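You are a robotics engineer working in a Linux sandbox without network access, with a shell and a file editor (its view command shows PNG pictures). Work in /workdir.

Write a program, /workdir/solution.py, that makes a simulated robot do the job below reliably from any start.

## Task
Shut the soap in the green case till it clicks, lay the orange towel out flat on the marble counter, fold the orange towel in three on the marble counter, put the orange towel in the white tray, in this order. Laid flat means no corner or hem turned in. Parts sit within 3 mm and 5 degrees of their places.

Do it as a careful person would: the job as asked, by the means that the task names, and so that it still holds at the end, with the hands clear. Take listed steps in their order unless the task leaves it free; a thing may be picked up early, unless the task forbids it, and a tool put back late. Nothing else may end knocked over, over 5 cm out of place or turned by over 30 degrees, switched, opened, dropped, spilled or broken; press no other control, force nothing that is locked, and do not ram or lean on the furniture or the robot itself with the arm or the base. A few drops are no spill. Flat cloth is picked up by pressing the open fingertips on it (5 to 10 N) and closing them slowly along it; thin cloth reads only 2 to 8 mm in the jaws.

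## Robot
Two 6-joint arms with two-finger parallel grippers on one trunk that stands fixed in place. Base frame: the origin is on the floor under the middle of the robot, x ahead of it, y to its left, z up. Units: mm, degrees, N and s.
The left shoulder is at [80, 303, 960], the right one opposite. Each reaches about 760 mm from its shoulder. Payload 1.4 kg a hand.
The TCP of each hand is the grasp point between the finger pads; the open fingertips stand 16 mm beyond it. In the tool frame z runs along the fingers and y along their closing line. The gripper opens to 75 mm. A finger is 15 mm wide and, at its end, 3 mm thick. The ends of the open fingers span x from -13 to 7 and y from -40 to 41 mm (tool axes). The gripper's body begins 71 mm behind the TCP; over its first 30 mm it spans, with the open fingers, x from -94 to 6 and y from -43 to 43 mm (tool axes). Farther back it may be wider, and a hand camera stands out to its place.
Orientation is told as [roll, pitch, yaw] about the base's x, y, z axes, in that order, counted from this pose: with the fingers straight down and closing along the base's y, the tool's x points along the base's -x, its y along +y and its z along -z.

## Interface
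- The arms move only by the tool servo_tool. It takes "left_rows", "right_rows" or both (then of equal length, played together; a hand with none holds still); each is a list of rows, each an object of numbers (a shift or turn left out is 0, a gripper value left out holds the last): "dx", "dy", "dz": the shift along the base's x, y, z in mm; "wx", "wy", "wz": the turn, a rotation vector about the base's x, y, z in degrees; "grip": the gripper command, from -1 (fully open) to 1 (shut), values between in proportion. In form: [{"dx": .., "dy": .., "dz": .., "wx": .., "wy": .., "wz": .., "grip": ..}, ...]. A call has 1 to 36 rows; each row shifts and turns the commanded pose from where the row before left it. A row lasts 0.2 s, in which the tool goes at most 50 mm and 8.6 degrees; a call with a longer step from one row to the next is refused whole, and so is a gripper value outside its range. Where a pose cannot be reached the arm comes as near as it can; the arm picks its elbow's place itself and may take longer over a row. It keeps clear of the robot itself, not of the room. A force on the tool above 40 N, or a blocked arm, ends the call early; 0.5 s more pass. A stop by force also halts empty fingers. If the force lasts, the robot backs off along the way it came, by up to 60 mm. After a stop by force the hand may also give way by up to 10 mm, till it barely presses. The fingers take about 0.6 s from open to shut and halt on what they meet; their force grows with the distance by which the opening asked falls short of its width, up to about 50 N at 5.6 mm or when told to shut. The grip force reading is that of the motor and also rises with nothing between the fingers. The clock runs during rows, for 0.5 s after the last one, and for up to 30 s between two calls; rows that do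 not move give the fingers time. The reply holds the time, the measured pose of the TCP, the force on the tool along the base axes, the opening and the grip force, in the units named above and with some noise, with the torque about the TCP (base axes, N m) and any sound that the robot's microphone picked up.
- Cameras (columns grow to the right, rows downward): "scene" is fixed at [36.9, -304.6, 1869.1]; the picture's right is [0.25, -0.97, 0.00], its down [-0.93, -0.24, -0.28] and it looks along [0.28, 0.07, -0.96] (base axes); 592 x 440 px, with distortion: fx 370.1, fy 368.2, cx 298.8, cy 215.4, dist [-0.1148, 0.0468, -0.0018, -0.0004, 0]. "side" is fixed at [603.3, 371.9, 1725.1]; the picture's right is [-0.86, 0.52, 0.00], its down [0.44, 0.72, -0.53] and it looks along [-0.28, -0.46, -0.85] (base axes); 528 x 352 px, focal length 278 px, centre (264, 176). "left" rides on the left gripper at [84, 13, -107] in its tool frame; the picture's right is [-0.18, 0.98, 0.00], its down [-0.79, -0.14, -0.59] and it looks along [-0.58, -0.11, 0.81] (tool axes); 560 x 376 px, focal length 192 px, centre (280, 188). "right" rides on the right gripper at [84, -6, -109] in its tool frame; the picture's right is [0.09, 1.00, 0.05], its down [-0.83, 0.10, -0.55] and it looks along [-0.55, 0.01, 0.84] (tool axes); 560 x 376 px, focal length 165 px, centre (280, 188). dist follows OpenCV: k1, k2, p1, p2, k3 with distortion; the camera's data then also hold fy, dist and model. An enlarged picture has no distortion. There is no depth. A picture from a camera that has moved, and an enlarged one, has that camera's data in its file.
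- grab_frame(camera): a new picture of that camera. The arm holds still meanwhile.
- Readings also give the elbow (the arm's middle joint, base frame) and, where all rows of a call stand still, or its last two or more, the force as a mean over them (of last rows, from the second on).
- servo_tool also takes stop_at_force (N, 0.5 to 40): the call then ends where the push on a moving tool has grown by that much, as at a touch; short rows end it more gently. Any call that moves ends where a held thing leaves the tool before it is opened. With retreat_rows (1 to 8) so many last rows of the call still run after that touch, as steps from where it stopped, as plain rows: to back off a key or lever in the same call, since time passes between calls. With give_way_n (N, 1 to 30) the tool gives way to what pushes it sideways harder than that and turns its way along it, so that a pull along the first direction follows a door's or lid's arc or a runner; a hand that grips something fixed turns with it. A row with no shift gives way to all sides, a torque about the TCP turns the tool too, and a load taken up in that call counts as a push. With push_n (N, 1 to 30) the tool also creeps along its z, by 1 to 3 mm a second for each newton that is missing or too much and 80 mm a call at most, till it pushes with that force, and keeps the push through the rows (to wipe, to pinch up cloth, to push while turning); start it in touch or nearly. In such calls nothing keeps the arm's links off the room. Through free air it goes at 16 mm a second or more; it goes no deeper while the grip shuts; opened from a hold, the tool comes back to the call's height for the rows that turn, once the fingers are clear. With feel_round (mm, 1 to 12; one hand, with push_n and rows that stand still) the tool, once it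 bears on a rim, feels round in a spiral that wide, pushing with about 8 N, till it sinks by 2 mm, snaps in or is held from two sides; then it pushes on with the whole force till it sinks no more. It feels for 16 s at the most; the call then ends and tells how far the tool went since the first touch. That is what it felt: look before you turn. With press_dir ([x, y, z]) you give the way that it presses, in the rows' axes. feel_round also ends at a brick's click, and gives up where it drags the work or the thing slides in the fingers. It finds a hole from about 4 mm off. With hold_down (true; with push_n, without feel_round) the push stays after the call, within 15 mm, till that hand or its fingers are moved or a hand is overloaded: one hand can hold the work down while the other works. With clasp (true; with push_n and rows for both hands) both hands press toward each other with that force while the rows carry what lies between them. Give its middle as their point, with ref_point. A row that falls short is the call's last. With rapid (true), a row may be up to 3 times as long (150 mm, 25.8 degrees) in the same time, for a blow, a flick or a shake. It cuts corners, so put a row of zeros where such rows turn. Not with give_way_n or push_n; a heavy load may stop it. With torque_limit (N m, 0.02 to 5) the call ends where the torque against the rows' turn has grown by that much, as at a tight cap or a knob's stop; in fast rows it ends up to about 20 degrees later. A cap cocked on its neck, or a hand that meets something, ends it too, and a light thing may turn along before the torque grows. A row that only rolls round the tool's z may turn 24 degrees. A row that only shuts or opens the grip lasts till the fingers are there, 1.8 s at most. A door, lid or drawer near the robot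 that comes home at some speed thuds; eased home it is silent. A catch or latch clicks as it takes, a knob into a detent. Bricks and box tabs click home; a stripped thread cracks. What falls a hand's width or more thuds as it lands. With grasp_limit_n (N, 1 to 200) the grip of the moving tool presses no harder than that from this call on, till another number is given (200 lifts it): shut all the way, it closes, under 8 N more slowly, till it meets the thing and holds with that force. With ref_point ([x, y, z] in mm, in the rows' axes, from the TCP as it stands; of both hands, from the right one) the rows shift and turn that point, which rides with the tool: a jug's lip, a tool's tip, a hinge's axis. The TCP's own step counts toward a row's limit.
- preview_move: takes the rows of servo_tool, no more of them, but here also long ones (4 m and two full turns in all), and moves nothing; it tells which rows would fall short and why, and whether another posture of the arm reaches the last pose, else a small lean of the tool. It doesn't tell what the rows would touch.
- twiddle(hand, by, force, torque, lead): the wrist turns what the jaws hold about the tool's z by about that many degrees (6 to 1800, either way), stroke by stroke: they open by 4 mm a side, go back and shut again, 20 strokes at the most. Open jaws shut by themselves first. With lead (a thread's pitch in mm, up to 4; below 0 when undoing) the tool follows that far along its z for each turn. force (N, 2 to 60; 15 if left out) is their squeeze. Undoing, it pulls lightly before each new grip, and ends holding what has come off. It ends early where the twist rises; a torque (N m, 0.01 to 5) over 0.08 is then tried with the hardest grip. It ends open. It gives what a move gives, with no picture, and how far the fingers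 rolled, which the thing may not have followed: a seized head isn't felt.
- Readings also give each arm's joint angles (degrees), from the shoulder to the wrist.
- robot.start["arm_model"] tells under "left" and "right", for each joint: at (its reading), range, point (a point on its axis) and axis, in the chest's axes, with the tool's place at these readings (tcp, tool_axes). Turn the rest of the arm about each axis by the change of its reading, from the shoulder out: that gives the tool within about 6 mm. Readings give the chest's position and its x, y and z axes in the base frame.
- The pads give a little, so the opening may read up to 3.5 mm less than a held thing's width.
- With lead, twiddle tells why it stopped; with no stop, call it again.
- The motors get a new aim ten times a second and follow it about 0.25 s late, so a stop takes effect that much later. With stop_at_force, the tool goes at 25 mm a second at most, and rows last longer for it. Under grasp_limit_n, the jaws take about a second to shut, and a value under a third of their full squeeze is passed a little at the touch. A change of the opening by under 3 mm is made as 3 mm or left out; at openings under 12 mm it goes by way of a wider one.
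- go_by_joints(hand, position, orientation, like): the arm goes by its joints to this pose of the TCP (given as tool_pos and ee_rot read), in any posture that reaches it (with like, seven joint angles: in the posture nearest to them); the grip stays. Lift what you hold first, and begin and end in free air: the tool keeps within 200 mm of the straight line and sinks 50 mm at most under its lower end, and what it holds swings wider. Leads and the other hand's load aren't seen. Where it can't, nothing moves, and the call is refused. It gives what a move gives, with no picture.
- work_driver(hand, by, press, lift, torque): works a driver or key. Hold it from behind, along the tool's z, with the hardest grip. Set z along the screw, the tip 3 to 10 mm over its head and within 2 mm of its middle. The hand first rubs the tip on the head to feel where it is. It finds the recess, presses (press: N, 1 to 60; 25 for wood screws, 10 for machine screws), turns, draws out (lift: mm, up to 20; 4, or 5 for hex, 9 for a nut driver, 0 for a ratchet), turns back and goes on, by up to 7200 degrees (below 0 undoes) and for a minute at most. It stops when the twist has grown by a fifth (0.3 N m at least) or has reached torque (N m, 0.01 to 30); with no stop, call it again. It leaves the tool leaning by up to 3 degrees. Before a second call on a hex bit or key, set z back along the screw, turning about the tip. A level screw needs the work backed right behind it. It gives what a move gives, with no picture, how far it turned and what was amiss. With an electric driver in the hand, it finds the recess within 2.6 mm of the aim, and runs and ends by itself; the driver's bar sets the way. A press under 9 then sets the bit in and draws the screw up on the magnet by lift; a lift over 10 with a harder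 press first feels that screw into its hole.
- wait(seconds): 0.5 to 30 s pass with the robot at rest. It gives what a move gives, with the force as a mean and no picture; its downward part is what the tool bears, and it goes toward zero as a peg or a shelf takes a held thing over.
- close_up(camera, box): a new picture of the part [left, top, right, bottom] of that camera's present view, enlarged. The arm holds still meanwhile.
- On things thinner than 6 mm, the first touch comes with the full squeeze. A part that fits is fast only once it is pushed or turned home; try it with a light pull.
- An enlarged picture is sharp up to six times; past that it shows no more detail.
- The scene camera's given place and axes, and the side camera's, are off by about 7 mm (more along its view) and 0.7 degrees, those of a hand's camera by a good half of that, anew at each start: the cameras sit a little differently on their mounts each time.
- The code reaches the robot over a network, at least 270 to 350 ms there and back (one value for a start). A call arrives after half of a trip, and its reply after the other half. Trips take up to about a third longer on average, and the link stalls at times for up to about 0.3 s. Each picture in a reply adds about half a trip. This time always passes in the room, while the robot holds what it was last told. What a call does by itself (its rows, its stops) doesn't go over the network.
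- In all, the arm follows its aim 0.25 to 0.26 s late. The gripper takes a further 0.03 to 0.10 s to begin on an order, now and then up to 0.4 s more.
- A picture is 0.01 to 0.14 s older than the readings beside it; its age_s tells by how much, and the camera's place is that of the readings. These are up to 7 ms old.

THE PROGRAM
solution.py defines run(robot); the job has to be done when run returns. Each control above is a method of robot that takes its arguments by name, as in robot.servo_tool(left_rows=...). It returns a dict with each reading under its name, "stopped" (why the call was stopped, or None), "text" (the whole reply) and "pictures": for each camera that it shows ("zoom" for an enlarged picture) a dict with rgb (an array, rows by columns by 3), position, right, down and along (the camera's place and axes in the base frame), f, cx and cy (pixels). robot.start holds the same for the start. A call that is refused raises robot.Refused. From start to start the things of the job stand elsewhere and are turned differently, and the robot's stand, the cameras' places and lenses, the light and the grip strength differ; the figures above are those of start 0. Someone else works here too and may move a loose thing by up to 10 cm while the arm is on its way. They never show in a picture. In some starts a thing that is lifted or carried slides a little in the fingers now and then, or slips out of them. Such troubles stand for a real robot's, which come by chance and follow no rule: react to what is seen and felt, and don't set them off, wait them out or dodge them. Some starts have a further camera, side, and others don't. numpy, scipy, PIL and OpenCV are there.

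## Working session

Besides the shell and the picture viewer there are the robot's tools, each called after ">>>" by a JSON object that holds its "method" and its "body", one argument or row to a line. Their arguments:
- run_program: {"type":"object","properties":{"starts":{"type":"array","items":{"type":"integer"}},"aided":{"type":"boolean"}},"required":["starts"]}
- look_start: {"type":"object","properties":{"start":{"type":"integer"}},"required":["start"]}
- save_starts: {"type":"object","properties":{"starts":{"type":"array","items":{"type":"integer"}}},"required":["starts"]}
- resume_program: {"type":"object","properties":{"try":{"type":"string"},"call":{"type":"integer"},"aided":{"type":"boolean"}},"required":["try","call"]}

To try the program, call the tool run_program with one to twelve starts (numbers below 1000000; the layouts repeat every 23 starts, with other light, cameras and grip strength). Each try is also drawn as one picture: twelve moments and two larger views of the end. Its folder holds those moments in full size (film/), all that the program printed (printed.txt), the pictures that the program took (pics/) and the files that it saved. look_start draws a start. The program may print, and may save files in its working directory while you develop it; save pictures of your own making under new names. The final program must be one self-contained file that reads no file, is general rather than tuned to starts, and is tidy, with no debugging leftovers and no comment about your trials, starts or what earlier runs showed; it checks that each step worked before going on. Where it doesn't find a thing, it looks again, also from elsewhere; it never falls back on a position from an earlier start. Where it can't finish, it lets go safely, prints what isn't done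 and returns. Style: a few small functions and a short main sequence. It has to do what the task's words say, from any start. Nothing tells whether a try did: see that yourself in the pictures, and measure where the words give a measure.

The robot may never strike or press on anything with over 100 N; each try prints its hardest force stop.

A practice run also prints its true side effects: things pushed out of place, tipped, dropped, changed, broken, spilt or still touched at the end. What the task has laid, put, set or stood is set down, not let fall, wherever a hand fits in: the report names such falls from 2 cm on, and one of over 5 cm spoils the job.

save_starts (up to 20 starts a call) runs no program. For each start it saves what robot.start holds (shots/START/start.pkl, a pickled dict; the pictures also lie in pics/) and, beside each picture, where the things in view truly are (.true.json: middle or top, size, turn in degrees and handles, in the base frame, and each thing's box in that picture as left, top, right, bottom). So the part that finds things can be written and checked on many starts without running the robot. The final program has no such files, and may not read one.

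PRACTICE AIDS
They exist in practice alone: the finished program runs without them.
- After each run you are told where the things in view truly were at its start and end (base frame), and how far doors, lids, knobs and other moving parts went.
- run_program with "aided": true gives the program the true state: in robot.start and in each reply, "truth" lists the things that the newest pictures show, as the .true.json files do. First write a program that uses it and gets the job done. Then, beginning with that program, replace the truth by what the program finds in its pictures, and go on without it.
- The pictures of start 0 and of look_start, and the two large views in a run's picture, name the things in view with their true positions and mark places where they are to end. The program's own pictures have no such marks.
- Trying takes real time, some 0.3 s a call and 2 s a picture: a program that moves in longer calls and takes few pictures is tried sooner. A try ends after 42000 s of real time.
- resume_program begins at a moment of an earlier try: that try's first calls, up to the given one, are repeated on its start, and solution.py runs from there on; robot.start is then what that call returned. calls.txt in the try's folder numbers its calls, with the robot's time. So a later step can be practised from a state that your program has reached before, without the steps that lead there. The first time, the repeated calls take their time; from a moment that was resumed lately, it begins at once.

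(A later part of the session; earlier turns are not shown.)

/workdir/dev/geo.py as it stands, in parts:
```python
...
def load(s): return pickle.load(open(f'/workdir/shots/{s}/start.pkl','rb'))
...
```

```bash
cd /workdir; python - <<'E'
import sys; sys.path[:0]=['/workdir/dev','/workdir/src']
from b_see import *
import pickle
D=pickle.load(open('runs/013_start20/data.pkl','rb'))
S=[s for s in D['shots'] if s[1]!='free'];print([(s[1],s[3]['rgb'].shape,s[3]['f']) for s in S])
ims=[s[3]['rgb'] for s in S]
cv2.imwrite('v/a.png',np.vstack([np.hstack(ims[0::2]),np.hstack(ims[1::2])])[...,::-1])
E
```

```text
[('small soap cake', (376, 560, 3), 322.5), ('small soap cake', (376, 560, 3), 322.5), ('green soap case', (376, 560, 3), 322.5), ('green soap case', (376, 560, 3), 322.5), ('soap case lid', (376, 560, 3), 322.5), ('soap case lid', (376, 560, 3), 322.5)]
```

View /workdir/v/a.png

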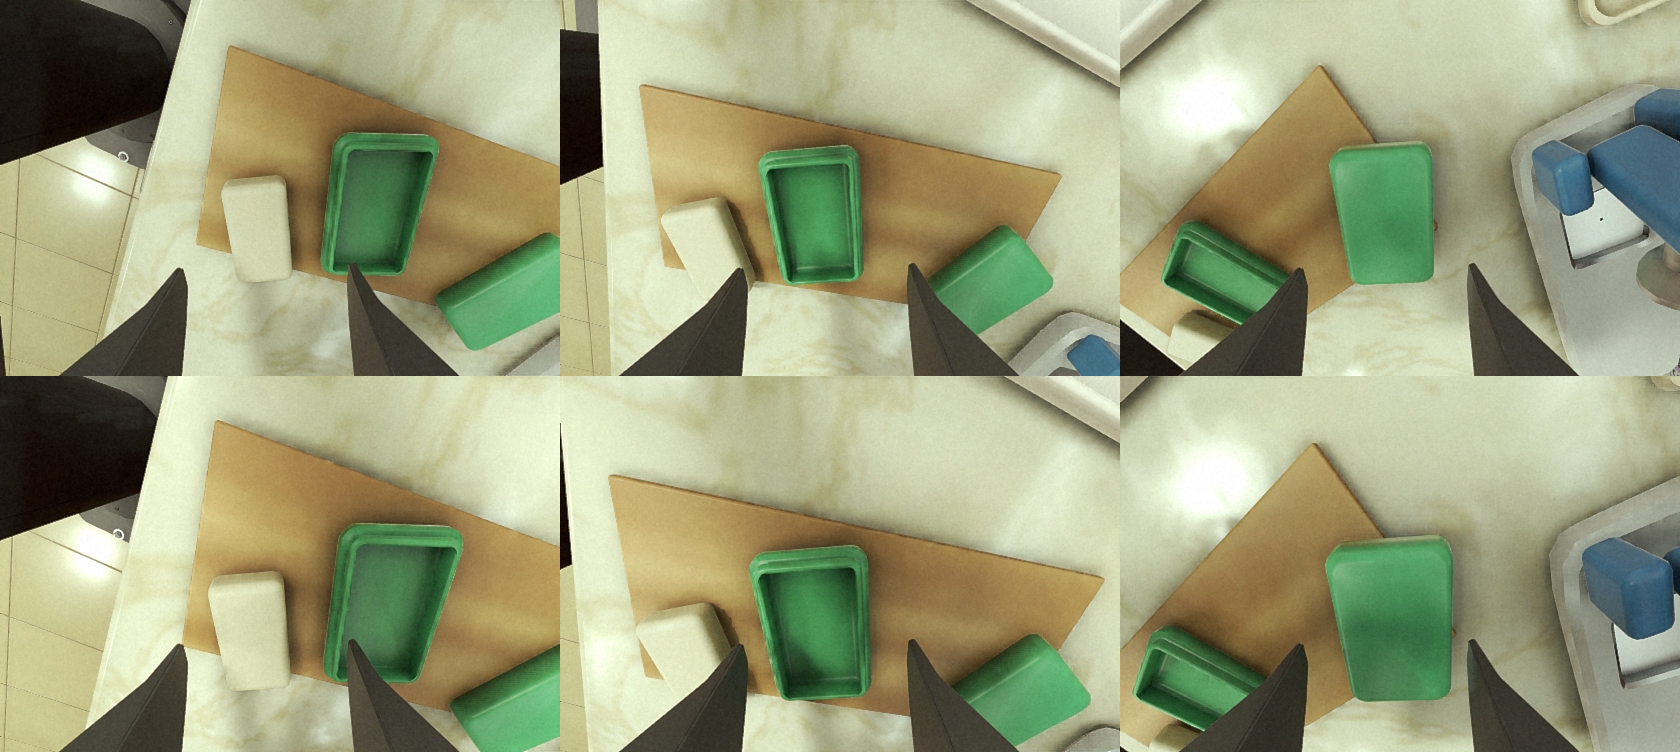

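```bash
cd /workdir && ls . src dev && cat src/a_arm.py
```

```text
.:
dev
pics
runs
shots
solution.py
src
start0
v

dev:
__pycache__
cal13.pkl
cal2.pkl
cal5.pkl
dbg.py
dg.sh
exp_flat1.py
exp_flat2.py
geo.py
hooks.py
lib.py
looks.py
mont.py
sheet.py
sheet2.py
t1.py
t10.py
t11.py
t12.py
t13.py
t14.py
t2.py
t3.py
t4.py
t5.py
t6.py
t7.py
t8.py
t9.py

src:
__pycache__
a_arm.py
b_see.py
c_counter.py
d_towel.py
e_fold.py
from collections import namedtuple

import cv2
import numpy as np
from scipy import ndimage, optimize
from scipy.spatial.transform import Rotation
from hooks import DBG

UP = np.array([0.0, 0.0, 1.0])
DOWN = np.diag([-1.0, 1.0, -1.0])            # tool axes with the fingers straight down
TIP = 16.0                                   # the fingertips stand this far beyond the TCP
UPPER_ARM, FOREARM, WRIST, ELBOW_KINK = 264.0, 252.2, 74.0, 13.76
WRIST_TO_TIP = np.array([44.0, 0.0, 166.3 + TIP])
LOW = np.array([-140.0, -80.0, 30.0, -84.0, -84.0, -114.0])     # usable joint ranges
HIGH = np.array([140.0, 112.0, 165.0, 85.0, 84.0, 114.0])
FRICTION = np.array([0.28, 0.8, 0.6, 0.55, 0.5, 0.38])          # how far each joint trails its command


class Failed(Exception):
    """A step could not be done."""


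# ---------------------------------------------------------------- geometry and arms

def rot(vector):
    return Rotation.from_rotvec(vector, degrees=True).as_matrix()


def rotvec(matrix):
    return Rotation.from_matrix(matrix).as_rotvec(degrees=True)


def unit(vector):
    return np.asarray(vector, float) / max(np.linalg.norm(vector), 1e-9)


def heading(vector):
    return np.degrees(np.arctan2(vector[1], vector[0]))


def toward(degrees):
    return np.array([np.cos(np.radians(degrees)), np.sin(np.radians(degrees)), 0.0])


def wrapped(degrees, period=360):
    return (degrees + period / 2) % period - period / 2


def tool_axes(yaw, lean=0.0, lean_heading=None):
    """Fingers down and turned by yaw, then leaning so that they point toward lean_heading (or yaw)."""
    return rot(toward((yaw if lean_heading is None else lean_heading) - 90) * lean) @ rot(UP * yaw) @ DOWN


def arm_joints(tip, axes):
    """Joint angles that put the fingertips at tip, counted from the arm's root."""
    wrist = tip - axes @ WRIST_TO_TIP
    local = rot(-UP * heading(wrist)) @ axes
    pitch, swing = np.arctan2(local[0, 2], -local[2, 2]), np.arcsin(np.clip(local[1, 2], -1, 1))
    out, up = np.hypot(*wrist[:2]) - 20 - WRIST * np.sin(pitch), wrist[2] + WRIST * np.cos(pitch)
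    bend = np.arccos(np.clip((out**2 + up**2 - UPPER_ARM**2 - FOREARM**2) / (2 * UPPER_ARM * FOREARM), -1, 1))
    shoulder = np.arctan2(out, up) - np.arctan2(FOREARM * np.sin(bend), UPPER_ARM + FOREARM * np.cos(bend))
    shoulder, bend, pitch, swing = np.degrees([shoulder, bend, pitch, swing])
    roll = heading((rot([-swing, 0, 0]) @ rot([0, pitch, 0]) @ local @ DOWN)[:, 0])
    elbow = bend + ELBOW_KINK
    return np.array([heading(wrist), shoulder, elbow, 180 - pitch - shoulder - elbow, swing, roll])


def arm_pose(joints):
    """Place of the fingertips, counted from the arm's root, and the tool's axes."""
    turn, shoulder, elbow, wrist, swing, roll = joints
    angles = np.radians([shoulder, shoulder + elbow - ELBOW_KINK, shoulder + elbow + wrist])
    links = np.array([UPPER_ARM, FOREARM, WRIST])
    axes = rot(UP * turn) @ rot([0, shoulder + elbow + wrist - 180, 0]) @ rot([swing, 0, 0]) @ rot(UP * roll) @ DOWN
    return toward(turn) * (20 + links @ np.sin(angles)) + UP * (links @ np.cos(angles)) + axes @ WRIST_TO_TIP, axes


def grip_row(width):
    return {"grip": float(np.clip(1 - width / 37.5, -1, 1))}


class Arm:
    """One arm. Its poses are those of the fingertips; its moves make up for the friction in its joints."""

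    def __init__(self, robot, side):
        self.robot, self.side, self.reply = robot, side, robot.start
        self.root = np.array([60.0, 300.0 if side == "left" else -300.0, 960.0])
        self.error = np.zeros(9)                             # of the joint readings and of the root's place
        self.doubt = np.diag([1.0, 1, 1, 2, 2, 3, 12, 12, 12])**2
        self.resync()

    def resync(self):
        self.goal, self.sent = self.pose(), self.reading()
        self.aim, self.lead, self.bias = arm_joints(*self.sent), np.zeros(6), np.zeros(6)

    def reading(self, reply=None):
        reply = reply or self.reply
        axes = Rotation.from_euler("xyz", reply[self.side + "_ee_rot"], degrees=True).as_matrix() @ DOWN
        return reply[self.side + "_tool_pos"] + TIP * axes[:, 2] - self.root, axes

    def pose(self):
        return self.forward(arm_joints(*self.reading()))

    def width(self):
        return self.reply[self.side + "_gripper_width"]

    def joints(self, tip, axes):
        return arm_joints(tip - self.root - self.error[6:], axes) - self.error[:6]

    def forward(self, joints):
        tip, axes = arm_pose(joints + self.error[:6])
        return tip + self.root + self.error[6:], axes

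    def correct(self, tip, axes):
        """Learns from the pose at which the tool is seen to be, by one step of a Kalman filter."""
        joints = arm_joints(*self.reading())

        def miss(change):
            place, turn = self.forward(joints + change[:6])
            return np.r_[place + change[6:] - tip, rotvec(turn @ axes.T)]

        slope = np.array([miss(change) - miss(-change) for change in np.eye(9)]).T / 2
        doubt = self.doubt + np.diag([0.1] * 6 + [2.0] * 3)**2
        gain = doubt @ slope.T @ np.linalg.inv(slope @ doubt @ slope.T + np.diag([0.7] * 3 + [0.3] * 3)**2)
        self.error -= gain @ miss(np.zeros(9))
        self.doubt = doubt - gain @ slope @ doubt
        self.goal = self.forward(self.aim)

    def slack(self, tip, axes):
        """Degrees left to the nearest joint limit; negative out of reach."""
        joints = self.joints(tip, axes)
        return min((joints - LOW).min(), (HIGH - joints).min())

    def rows_to(self, joints):
        tip, axes = arm_pose(np.clip(joints + self.lead + self.bias, LOW - 1, HIGH + 1))
        step = np.r_[tip - self.sent[0] - TIP * (axes - self.sent[1])[:, 2], rotvec(axes @ self.sent[1].T)]
        count = int(max(np.linalg.norm(step[:3]) / 49, np.linalg.norm(step[3:]) / 8.5)) + 1
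        self.sent = tip, axes
        return [dict(zip(("dx", "dy", "dz", "wx", "wy", "wz"), map(float, step / count)))] * count

    def through(self, postures):
        """Rows that take the joints through these postures."""
        rows = []
        for joints in np.clip(postures, LOW, HIGH):
            self.lead = np.clip(self.lead + 8 * (joints - self.aim), -FRICTION, FRICTION)
            self.aim = joints
            rows += self.rows_to(joints)
        self.goal = self.forward(self.aim)
        return rows

    def line(self, tip, axes=None, speed=200.0):
        """Rows for a straight move from the last goal."""
        start, start_axes = self.goal
        shift, turn = tip - start, np.zeros(3) if axes is None else rotvec(axes @ start_axes.T)
        count = int(max(np.linalg.norm(shift) / (0.2 * speed), np.linalg.norm(turn) / 7)) + 1
        return self.through([self.joints(start + shift * s, rot(turn * s) @ start_axes)
                             for s in np.arange(1, count + 1) / count])

    def swing_to(self, joints):
        """Rows for a move by the joints, for long ways through free air."""
        count = int(np.max(np.abs(joints - self.aim) / [6, 6, 6, 7, 7, 7.5])) + 1
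        return self.through(np.linspace(self.aim, joints, count + 1)[1:])

    def play(self, rows, **options):
        return together([self], [rows], **options)

    def move(self, tip, axes=None, speed=200.0):
        return self.play(self.line(tip, axes, speed))

    def settle(self, within=1.0, tries=4):
        """Nudges the joints until the tool reads as being at its goal."""
        for _ in range(tries):
            if np.linalg.norm(self.pose()[0] - self.goal[0]) < within:
                return
            error = self.aim - arm_joints(*self.reading())
            lagging = error * self.lead > 0
            self.bias = np.clip(self.bias + np.where(lagging, 0.8, 0.3) * error, -1.5, 1.5)
            self.lead = np.where(np.abs(error) > 0.1, np.sign(error) * FRICTION * np.where(lagging, 1, .8), self.lead)
            self.play(self.rows_to(self.aim) + [{}])


def together(arms, row_lists, **options):
    """Runs rows on these arms at once; tells whether they ran to their end."""
    count = max(map(len, row_lists))
    for first in range(0, count, 36):
        rows = {arm.side + "_rows": (rows + [{}] * count)[first:min(first + 36, count)]
                for arm, rows in zip(arms, row_lists)}
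        reply = arms[0].robot.servo_tool(**rows, **options)
        for arm in arms:
            arm.reply = reply
        if "out of reach" in reply["text"]:
            DBG("stopped", reply, rows)
        if reply["stopped"] or "out of reach" in reply["text"] and "short by 0.0 mm" not in reply["text"]:
            DBG("stopped", reply)
            for arm in arms:
                arm.resync()
            return False
    return True
```

```bash
cd /workdir && cat src/b_see.py src/c_counter.py
```

```text
from a_arm import *


# ---------------------------------------------------------------- pictures

def project(camera, points):
    """Pixel coordinates of points in the base frame."""
    local = (np.asarray(points, float) - camera["position"]) @ camera_axes(camera)
    x, y = (local[..., i] / np.maximum(local[..., 2], 1.0) for i in (0, 1))
    if "dist" in camera:
        k1, k2, p1, p2, k3 = camera["dist"]
        r = np.minimum(x * x + y * y, 2.0)
        gain = 1 + k1 * r + k2 * r**2 + k3 * r**3
        x, y = x * gain + 2 * p1 * x * y + p2 * (r + 2 * x * x), y * gain + p1 * (r + 2 * y * y) + 2 * p2 * x * y
    return np.stack([camera["f"] * x + camera["cx"], camera.get("fy", camera["f"]) * y + camera["cy"]], -1) - 0.5


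def camera_axes(camera):
    return np.column_stack([camera["right"], camera["down"], camera["along"]])


def sample(image, pixels):
    pixels = np.asarray(pixels, np.float32)
    return cv2.remap(image, pixels[..., 0], pixels[..., 1], cv2.INTER_LINEAR, borderMode=cv2.BORDER_REPLICATE)


def in_picture(camera, pixels, margin=0):
    return np.all((pixels >= margin) & (pixels <= np.array(camera["rgb"].shape[1::-1]) - 1 - margin), -1)


class TopView:
    """Pictures laid onto a level plane round a point; columns run along x, rows along y."""

    def __init__(self, middle, half, step):
        self.origin, self.step = np.asarray(middle, float) - np.r_[np.broadcast_to(half, 2), 0], step
        columns, rows = (2 * np.broadcast_to(half, 2) / step).astype(int)
        self.points = self.place(np.stack(np.meshgrid(np.arange(columns), np.arange(rows)), -1))
        self.rgb = np.zeros((rows, columns, 3), np.float32)
        self.seen = np.zeros((rows, columns), bool)

    def add(self, camera):
        pixels = project(camera, self.points)
        new = in_picture(camera, pixels, 1) & ~self.seen
        self.rgb[new] = sample(camera["rgb"], pixels)[new]
        self.seen |= new
        return self

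    def place(self, pixels):
        pixels = np.asarray(pixels, float)
        return self.origin + self.step * np.concatenate([pixels, 0 * pixels[..., :1]], -1)

    def pixel(self, points):
        return (np.asarray(points)[..., :2] - self.origin[:2]) / self.step


def survey(robot, middle, half, step=1.0):
    """A sharp top view, pieced together from close-ups of the scene camera."""
    view, scene = TopView(middle, half, step), robot.start["pictures"]["scene"]
    size = np.array(scene["rgb"].shape[1::-1], float)
    tile = 0.9 * size * min(1.0, step * scene["f"] / np.linalg.norm(scene["position"] - middle))
    pixels = project(scene, view.points[::8, ::8]).reshape(-1, 2)
    pixels = pixels[in_picture(scene, pixels)]
    if len(pixels) == 0:
        return view
    low, high = np.maximum(pixels.min(0) - 4, 0), np.minimum(pixels.max(0) + 4, size)
    tile = (high - low) / np.ceil((high - low) / tile - 0.15).clip(1)
    for cell in np.unique((pixels - low) // tile, axis=0):
        box = np.r_[np.maximum(low + cell * tile - 3, 0), np.minimum(low + (cell + 1) * tile + 3, size)]
        view.add(robot.close_up(camera="scene", box=box.tolist())["pictures"]["zoom"])
    return view


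def blur(image, sigma):
    return cv2.GaussianBlur(np.asarray(image, np.float32), (0, 0), sigma)


def grown(mask, radius):
    """The mask grown by so many pixels; shrunk if the radius is negative."""
    if radius < 0:
        return ~grown(~mask, -radius)
    return cv2.distanceTransform((~mask).astype(np.uint8), cv2.DIST_L2, 5) <= radius


def blobs(mask, least=1):
    """The connected parts of a mask with at least so many pixels, largest first."""
    _, labels, stats, _ = cv2.connectedComponentsWithStats(mask.astype(np.uint8))
    return [labels == i for i in 1 + np.argsort(-stats[1:, 4]) if stats[i, 4] >= least]


def outline(mask):
    contours, _ = cv2.findContours(mask.astype(np.uint8), cv2.RETR_EXTERNAL, cv2.CHAIN_APPROX_NONE)
    return max(contours, key=len)[:, 0].astype(np.float32)


def shades(rgb, where=None):
    """Brightness, redness (against green) and yellowness (green against blue), as logs relative to the marble."""
    logs = np.log(blur(rgb, 0.7) + 6)
    values = np.stack([logs.max(-1), logs[..., 0] - logs[..., 1], logs[..., 1] - logs[..., 2]], -1)
    pale = values.reshape(-1, 3)[::7] if where is None else values[where][::7]
    pale = pale[(np.abs(pale[:, 1] - 0.05) < 0.3) & (pale[:, 1] + pale[:, 2] < 0.5)]
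    if len(pale) > 20:
        values -= np.median(pale[pale[:, 0] > np.percentile(pale[:, 0], 95) - 0.45], 0)
    return np.moveaxis(values, -1, 0)


def veins(view):
    """The marble's pattern in a top view, and where bare marble shows."""
    bright, red, yellow = shades(view.rgb, view.seen)
    bare = grown(view.seen & (bright > -0.6) & (np.abs(red) < 0.13) & (np.abs(yellow) < 0.2), -3)
    weight, tint = bare.astype(np.float32), red + yellow - 0.5 * bright
    fine, coarse = (blur(tint * weight, s) / (blur(weight, s) + 1e-3) for s in (1.2, 5.0))
    return np.clip(fine - coarse, -0.05, 0.05) * weight, bare


def moved_camera(camera, position, axes):
    return dict(camera, position=position, right=axes[:, 0], down=axes[:, 1], along=axes[:, 2])


def match_veins(camera, chart, middle, search):
    """Pairs of places on the chart and pixels of the camera that show the same veins."""
    view, half = TopView(middle, 220, chart.step).add(camera), 18
    pattern, bare = veins(view)
    cover = cv2.blur(bare.astype(np.float32), (2 * half, 2 * half))
    padded, places, pixels = np.pad(chart.pattern, search + half), [], []
    for row in range(half, len(pattern) - half, half):
        for column in range(half, len(pattern) - half, half):
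            place = view.place([column, row])
            x, y = np.round(chart.pixel(place)).astype(int)
            if cover[row, column] < 0.65 or not (0 <= y < chart.seen.shape[0] and 0 <= x < chart.seen.shape[1]):
                continue
            scores = cv2.matchTemplate(padded[y:y + 2 * (search + half), x:x + 2 * (search + half)],
                                       pattern[row - half:row + half, column - half:column + half],
                                       cv2.TM_CCORR_NORMED)
            _, best, _, (u, v) = cv2.minMaxLoc(scores[1:-1, 1:-1])
            if best > 0.45:
                fine = [(c - a) / max(4 * b - 2 * a - 2 * c, 1e-3) for a, b, c in (scores[v + 1, u:u + 3], scores[v:v + 3, u + 1])]
                places.append(chart.place(np.array([x + u, y + v]) + 1 - search + np.clip(fine, -1, 1)))
                pixels.append(project(camera, place))
    return np.array(places), np.array(pixels)


def locate_camera(camera, chart):
    """The hand camera with its place and axes as the marble's veins tell them, or None."""
    lens = np.array([[camera["f"], 0, camera["cx"] - 0.5], [0, camera["f"], camera["cy"] - 0.5], [0, 0, 1]])
    middle = np.r_[(camera["position"] + 100 * camera["along"])[:2], chart.origin[2]]
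    for search, tolerance in ((55, 5.0), (6, 2.0)):
        places, pixels = match_veins(camera, chart, middle, search)
        if len(places) < 10:
            return None
        _, good = cv2.findHomography(places[:, :2], pixels, cv2.RANSAC, tolerance, maxIters=5000)
        if good is None or good.sum() < 10:
            return None
        axes = camera_axes(camera)
        turn, shift = cv2.solvePnPRefineLM(places[good[:, 0] > 0] - middle, pixels[good[:, 0] > 0], lens, None,
                                           cv2.Rodrigues(axes.T)[0], axes.T @ (middle - camera["position"])[:, None])
        axes = cv2.Rodrigues(turn)[0].T
        camera = moved_camera(camera, middle - axes @ shift[:, 0], axes)
        camera["matches"] = int(good.sum())
    return camera


def fingertips(camera, guesses):
    """Pixels of the two fingertips: the ends of the dark grey wedges that rise from the picture's foot."""
    bright, red, yellow = shades(camera["rgb"])
    across = unit(guesses[1] - guesses[0])
    outward, found = np.array([across[1], -across[0]]), []
    for guess in guesses:
        near = np.linalg.norm(np.indices(bright.shape)[::-1] - guess[:, None, None], axis=0) < 0.11 * camera["f"]
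        dark, pale = np.percentile(bright[near], [2, 65])
        wedges = blobs(near & (np.exp(bright) < 0.6 * np.exp(dark) + 0.4 * np.exp(pale)), 100)
        if pale - dark < 0.3 or not wedges:
            return None
        points = np.argwhere(wedges[0])[:, ::-1]
        height = points @ outward
        found.append(points[height > np.sort(height)[-5] - 0.006 * camera["f"]].mean(0))
    return np.array(found)


OPEN_TIPS = np.array([[4.0, -38.3, 0.0], [4.0, 38.3, 0.0]])


def mount_error(camera, place, axes):
    """How far the hand camera sits from its stated place, in tool axes, told by the open fingertips."""
    tips = place + OPEN_TIPS @ axes.T
    found = fingertips(camera, project(camera, tips))
    if found is None:
        return None
    fit = optimize.least_squares(lambda e: (project(camera, tips - axes @ e) - found).ravel(), np.zeros(3))
    return fit.x if np.linalg.norm(fit.x) < 30 and np.abs(fit.fun).max() < 5 else None
from b_see import *


# ---------------------------------------------------------------- the counter

LENGTH, WIDTH = 390.0, 240.0                 # of the towel


def orange_cloth(view, where):
    """Mask of the largest orange thing in that part of a top view, or None."""
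    _, red, yellow = shades(view.rgb, view.seen & where)
    cores = blobs(grown(view.seen & where & (red > 0.25) & (yellow > 0.1), -6 / view.step), 3000 / view.step**2)
    if not cores:
        return None
    core = max(cores, key=lambda blob: np.median(red[blob]) * blob.sum()**0.25)
    rich = (red + yellow > 0.4 * np.median((red + yellow)[core])) & (red > 0.4 * np.median(red[core]))
    rich &= view.seen & (yellow > 0.03) & grown(core, 25 / view.step)
    return ndimage.binary_fill_holes(blobs(grown(grown(rich, -1.5), 1.5))[0])


def front_edge(view):
    """A point on the counter's front edge, and the heading that leads from it onto the counter."""
    bright, red, yellow = shades(view.rgb, view.seen)
    marble = view.seen & (bright > -0.35) & (np.abs(red) < 0.08) & (np.abs(yellow) < 0.14)
    tone = (bright - np.abs(red) - np.abs(yellow)).astype(np.float32)
    middle, best = view.points.mean((0, 1)), []
    depth, length = np.meshgrid(np.arange(-400, 200, view.step), np.arange(-700, 700, 8.0))
    for angle in np.arange(-15, 15, 0.25):
        pixels = view.pixel(middle + depth[..., None] * toward(angle) + length[..., None] * toward(angle + 90))
        tones, bare = sample(tone, pixels), sample(marble.astype(np.float32), pixels)
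        inside = ndimage.uniform_filter1d(bare, 4, axis=1)[:, 7:]
        scores = (np.clip(np.abs(tones[:, 4:-3] - tones[:, :-7]) - 0.03, 0, 0.15) * inside).mean(0)
        best.append((scores.max(), angle, depth[0, scores.argmax() + 3]))
    _, angle, depth = max(best)
    return middle + depth * toward(angle), angle


class Counter:
    """The marble top, with places on it told as depth from its front edge, side along that edge, and height."""

    def __init__(self, robot):
        self.robot = robot
        rough = TopView([500, 0, 765], (420, 1000), 3).add(robot.grab_frame(camera="scene")["pictures"]["scene"])
        self.origin, self.yaw = front_edge(rough)
        self.axes = rot(UP * self.yaw)
        places = self.local(rough.points)
        towel = orange_cloth(rough, places[..., 0] > 0)
        if towel is None:
            raise Failed("the towel is not in sight")
        self.span = self.clear_span(rough, towel)
        self.middle = np.clip(self.local(np.zeros(3))[1], self.span[1] - 340, self.span[1] - 230)
        behind = self.things[np.abs(self.things[:, 1] - self.middle) < LENGTH / 2 + 10, 0]
        self.far = np.clip(behind.min(initial=300) - 5, WIDTH - 5, WIDTH + 20)

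    def at(self, depth, side, height=0.0):
        return self.origin + self.axes @ [depth, side, height]

    def local(self, points):
        return (points - self.origin) @ self.axes

    def clear_span(self, view, towel):
        """The stretch of the front edge, round the towel, behind which nothing else stands."""
        places = self.local(view.points)
        bright, red, yellow = shades(view.rgb, view.seen & (places[..., 0] > 0))
        taken = (np.abs(red + yellow) > 0.25) | (np.abs(red) > 0.2) | (bright < -0.7)
        self.things = places[grown(taken & view.seen & (places[..., 0] > 25), -1.5) & ~grown(towel, 4)]
        heap, sides = places[towel][:, 1], self.things[self.things[:, 0] < 170, 1]
        return heap.min(), sides[sides > heap.max() + 50].min(initial=heap.min() + 650)

    def look(self):
        """A fresh top view of the clear stretch, with the towel's mask."""
        low, high = self.span
        view = survey(self.robot, self.at(170, high - 340), (250, 420), 1.0)
        depth, side, _ = np.moveaxis(self.local(view.points), -1, 0)
        pattern, bare = veins(view)
        view.pattern, view.bare = pattern * (depth > 20) * (side > low), bare & (depth > 20)
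        view.towel = orange_cloth(view, depth > 0)
        self.view = view
        return view


class Hand(Arm):
    """An arm that checks by its camera where its fingertips truly are."""

    def __init__(self, robot, side):
        super().__init__(robot, side)
        self.mount = np.zeros(3)

    def yaw(self):
        return heading(self.goal[1][:, 1]) - 90

    def picture(self, points=None, margin=20):
        """A picture from the hand's camera, enlarged round these points in the tool frame if any are given."""
        if points is None:
            camera = self.robot.grab_frame(camera=self.side)["pictures"][self.side]
        else:
            whole, (tip, axes) = self.robot.start["pictures"][self.side], self.reading(self.robot.start)
            pixels = project(whole, self.root + tip + points @ axes.T)
            box = np.clip([pixels.min(0) - margin, pixels.max(0) + margin], 0, whole["rgb"].shape[1::-1])
            camera = self.robot.close_up(camera=self.side, box=box.ravel().tolist())["pictures"]["zoom"]
        (read, read_axes), (tip, axes) = self.reading(), self.pose()
        seat = (camera["position"] - self.root - read) @ read_axes + self.mount
        return moved_camera(camera, tip + axes @ seat, axes @ read_axes.T @ camera_axes(camera))

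    def find_fingertips(self):
        error = mount_error(self.picture(OPEN_TIPS, 32), *self.pose())
        if error is not None:
            self.mount = self.mount + error
        return error is not None

    def sight(self, chart):
        """Corrects the hand's pose by the marble's veins; tells whether they were recognised."""
        camera, (tip, axes) = self.picture(), self.pose()
        found = locate_camera(camera, chart)
        if found is None or found["matches"] < 50:
            DBG("say", "  no sight", found and found["matches"])
            return False
        turn = rotvec(camera_axes(found) @ camera_axes(camera).T)
        shift = found["position"] + rot(turn) @ (tip - camera["position"]) - tip
        DBG("say", "  sight", self.side, found["matches"], shift, turn)
        if np.linalg.norm(turn) > (2.5 if self.error.any() else 12):
            return False
        self.correct(tip + shift, rot(turn) @ axes)
        return True

    def leaning(self, tip, axes):
        """These axes, leaned outward as far as the reach to tip demands."""
        for lean in np.arange(0, 85, 1.5):
            leaned = rot(toward(heading(tip - self.root) - 90) * lean) @ axes
            _, _, elbow, wrist, _, _ = self.joints(tip, leaned)
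            if elbow > LOW[2] + 5 and wrist < HIGH[3] - 2:
                break
        return leaned

    def travel(self, tip, axes, height):
        """Rows that take the fingertips up, over at this height above tip, and down to it."""
        rows, above = [], np.r_[self.goal[0][:2], tip[2] + height]
        if self.goal[0][2] < above[2] - 30:
            rows += self.line(above, self.leaning(above, self.goal[1]))
        rows += self.swing_to(self.joints(tip + height * UP, self.leaning(tip + height * UP, axes)))
        return rows + self.line(tip, axes)


def park(hands):
    """Swings the arms out to the sides, clear of the counter and of the scene camera's view."""
    together(hands, [hand.swing_to([75 * np.sign(hand.root[1]), 0, 95, 80, 0, 0]) for hand in hands])
```

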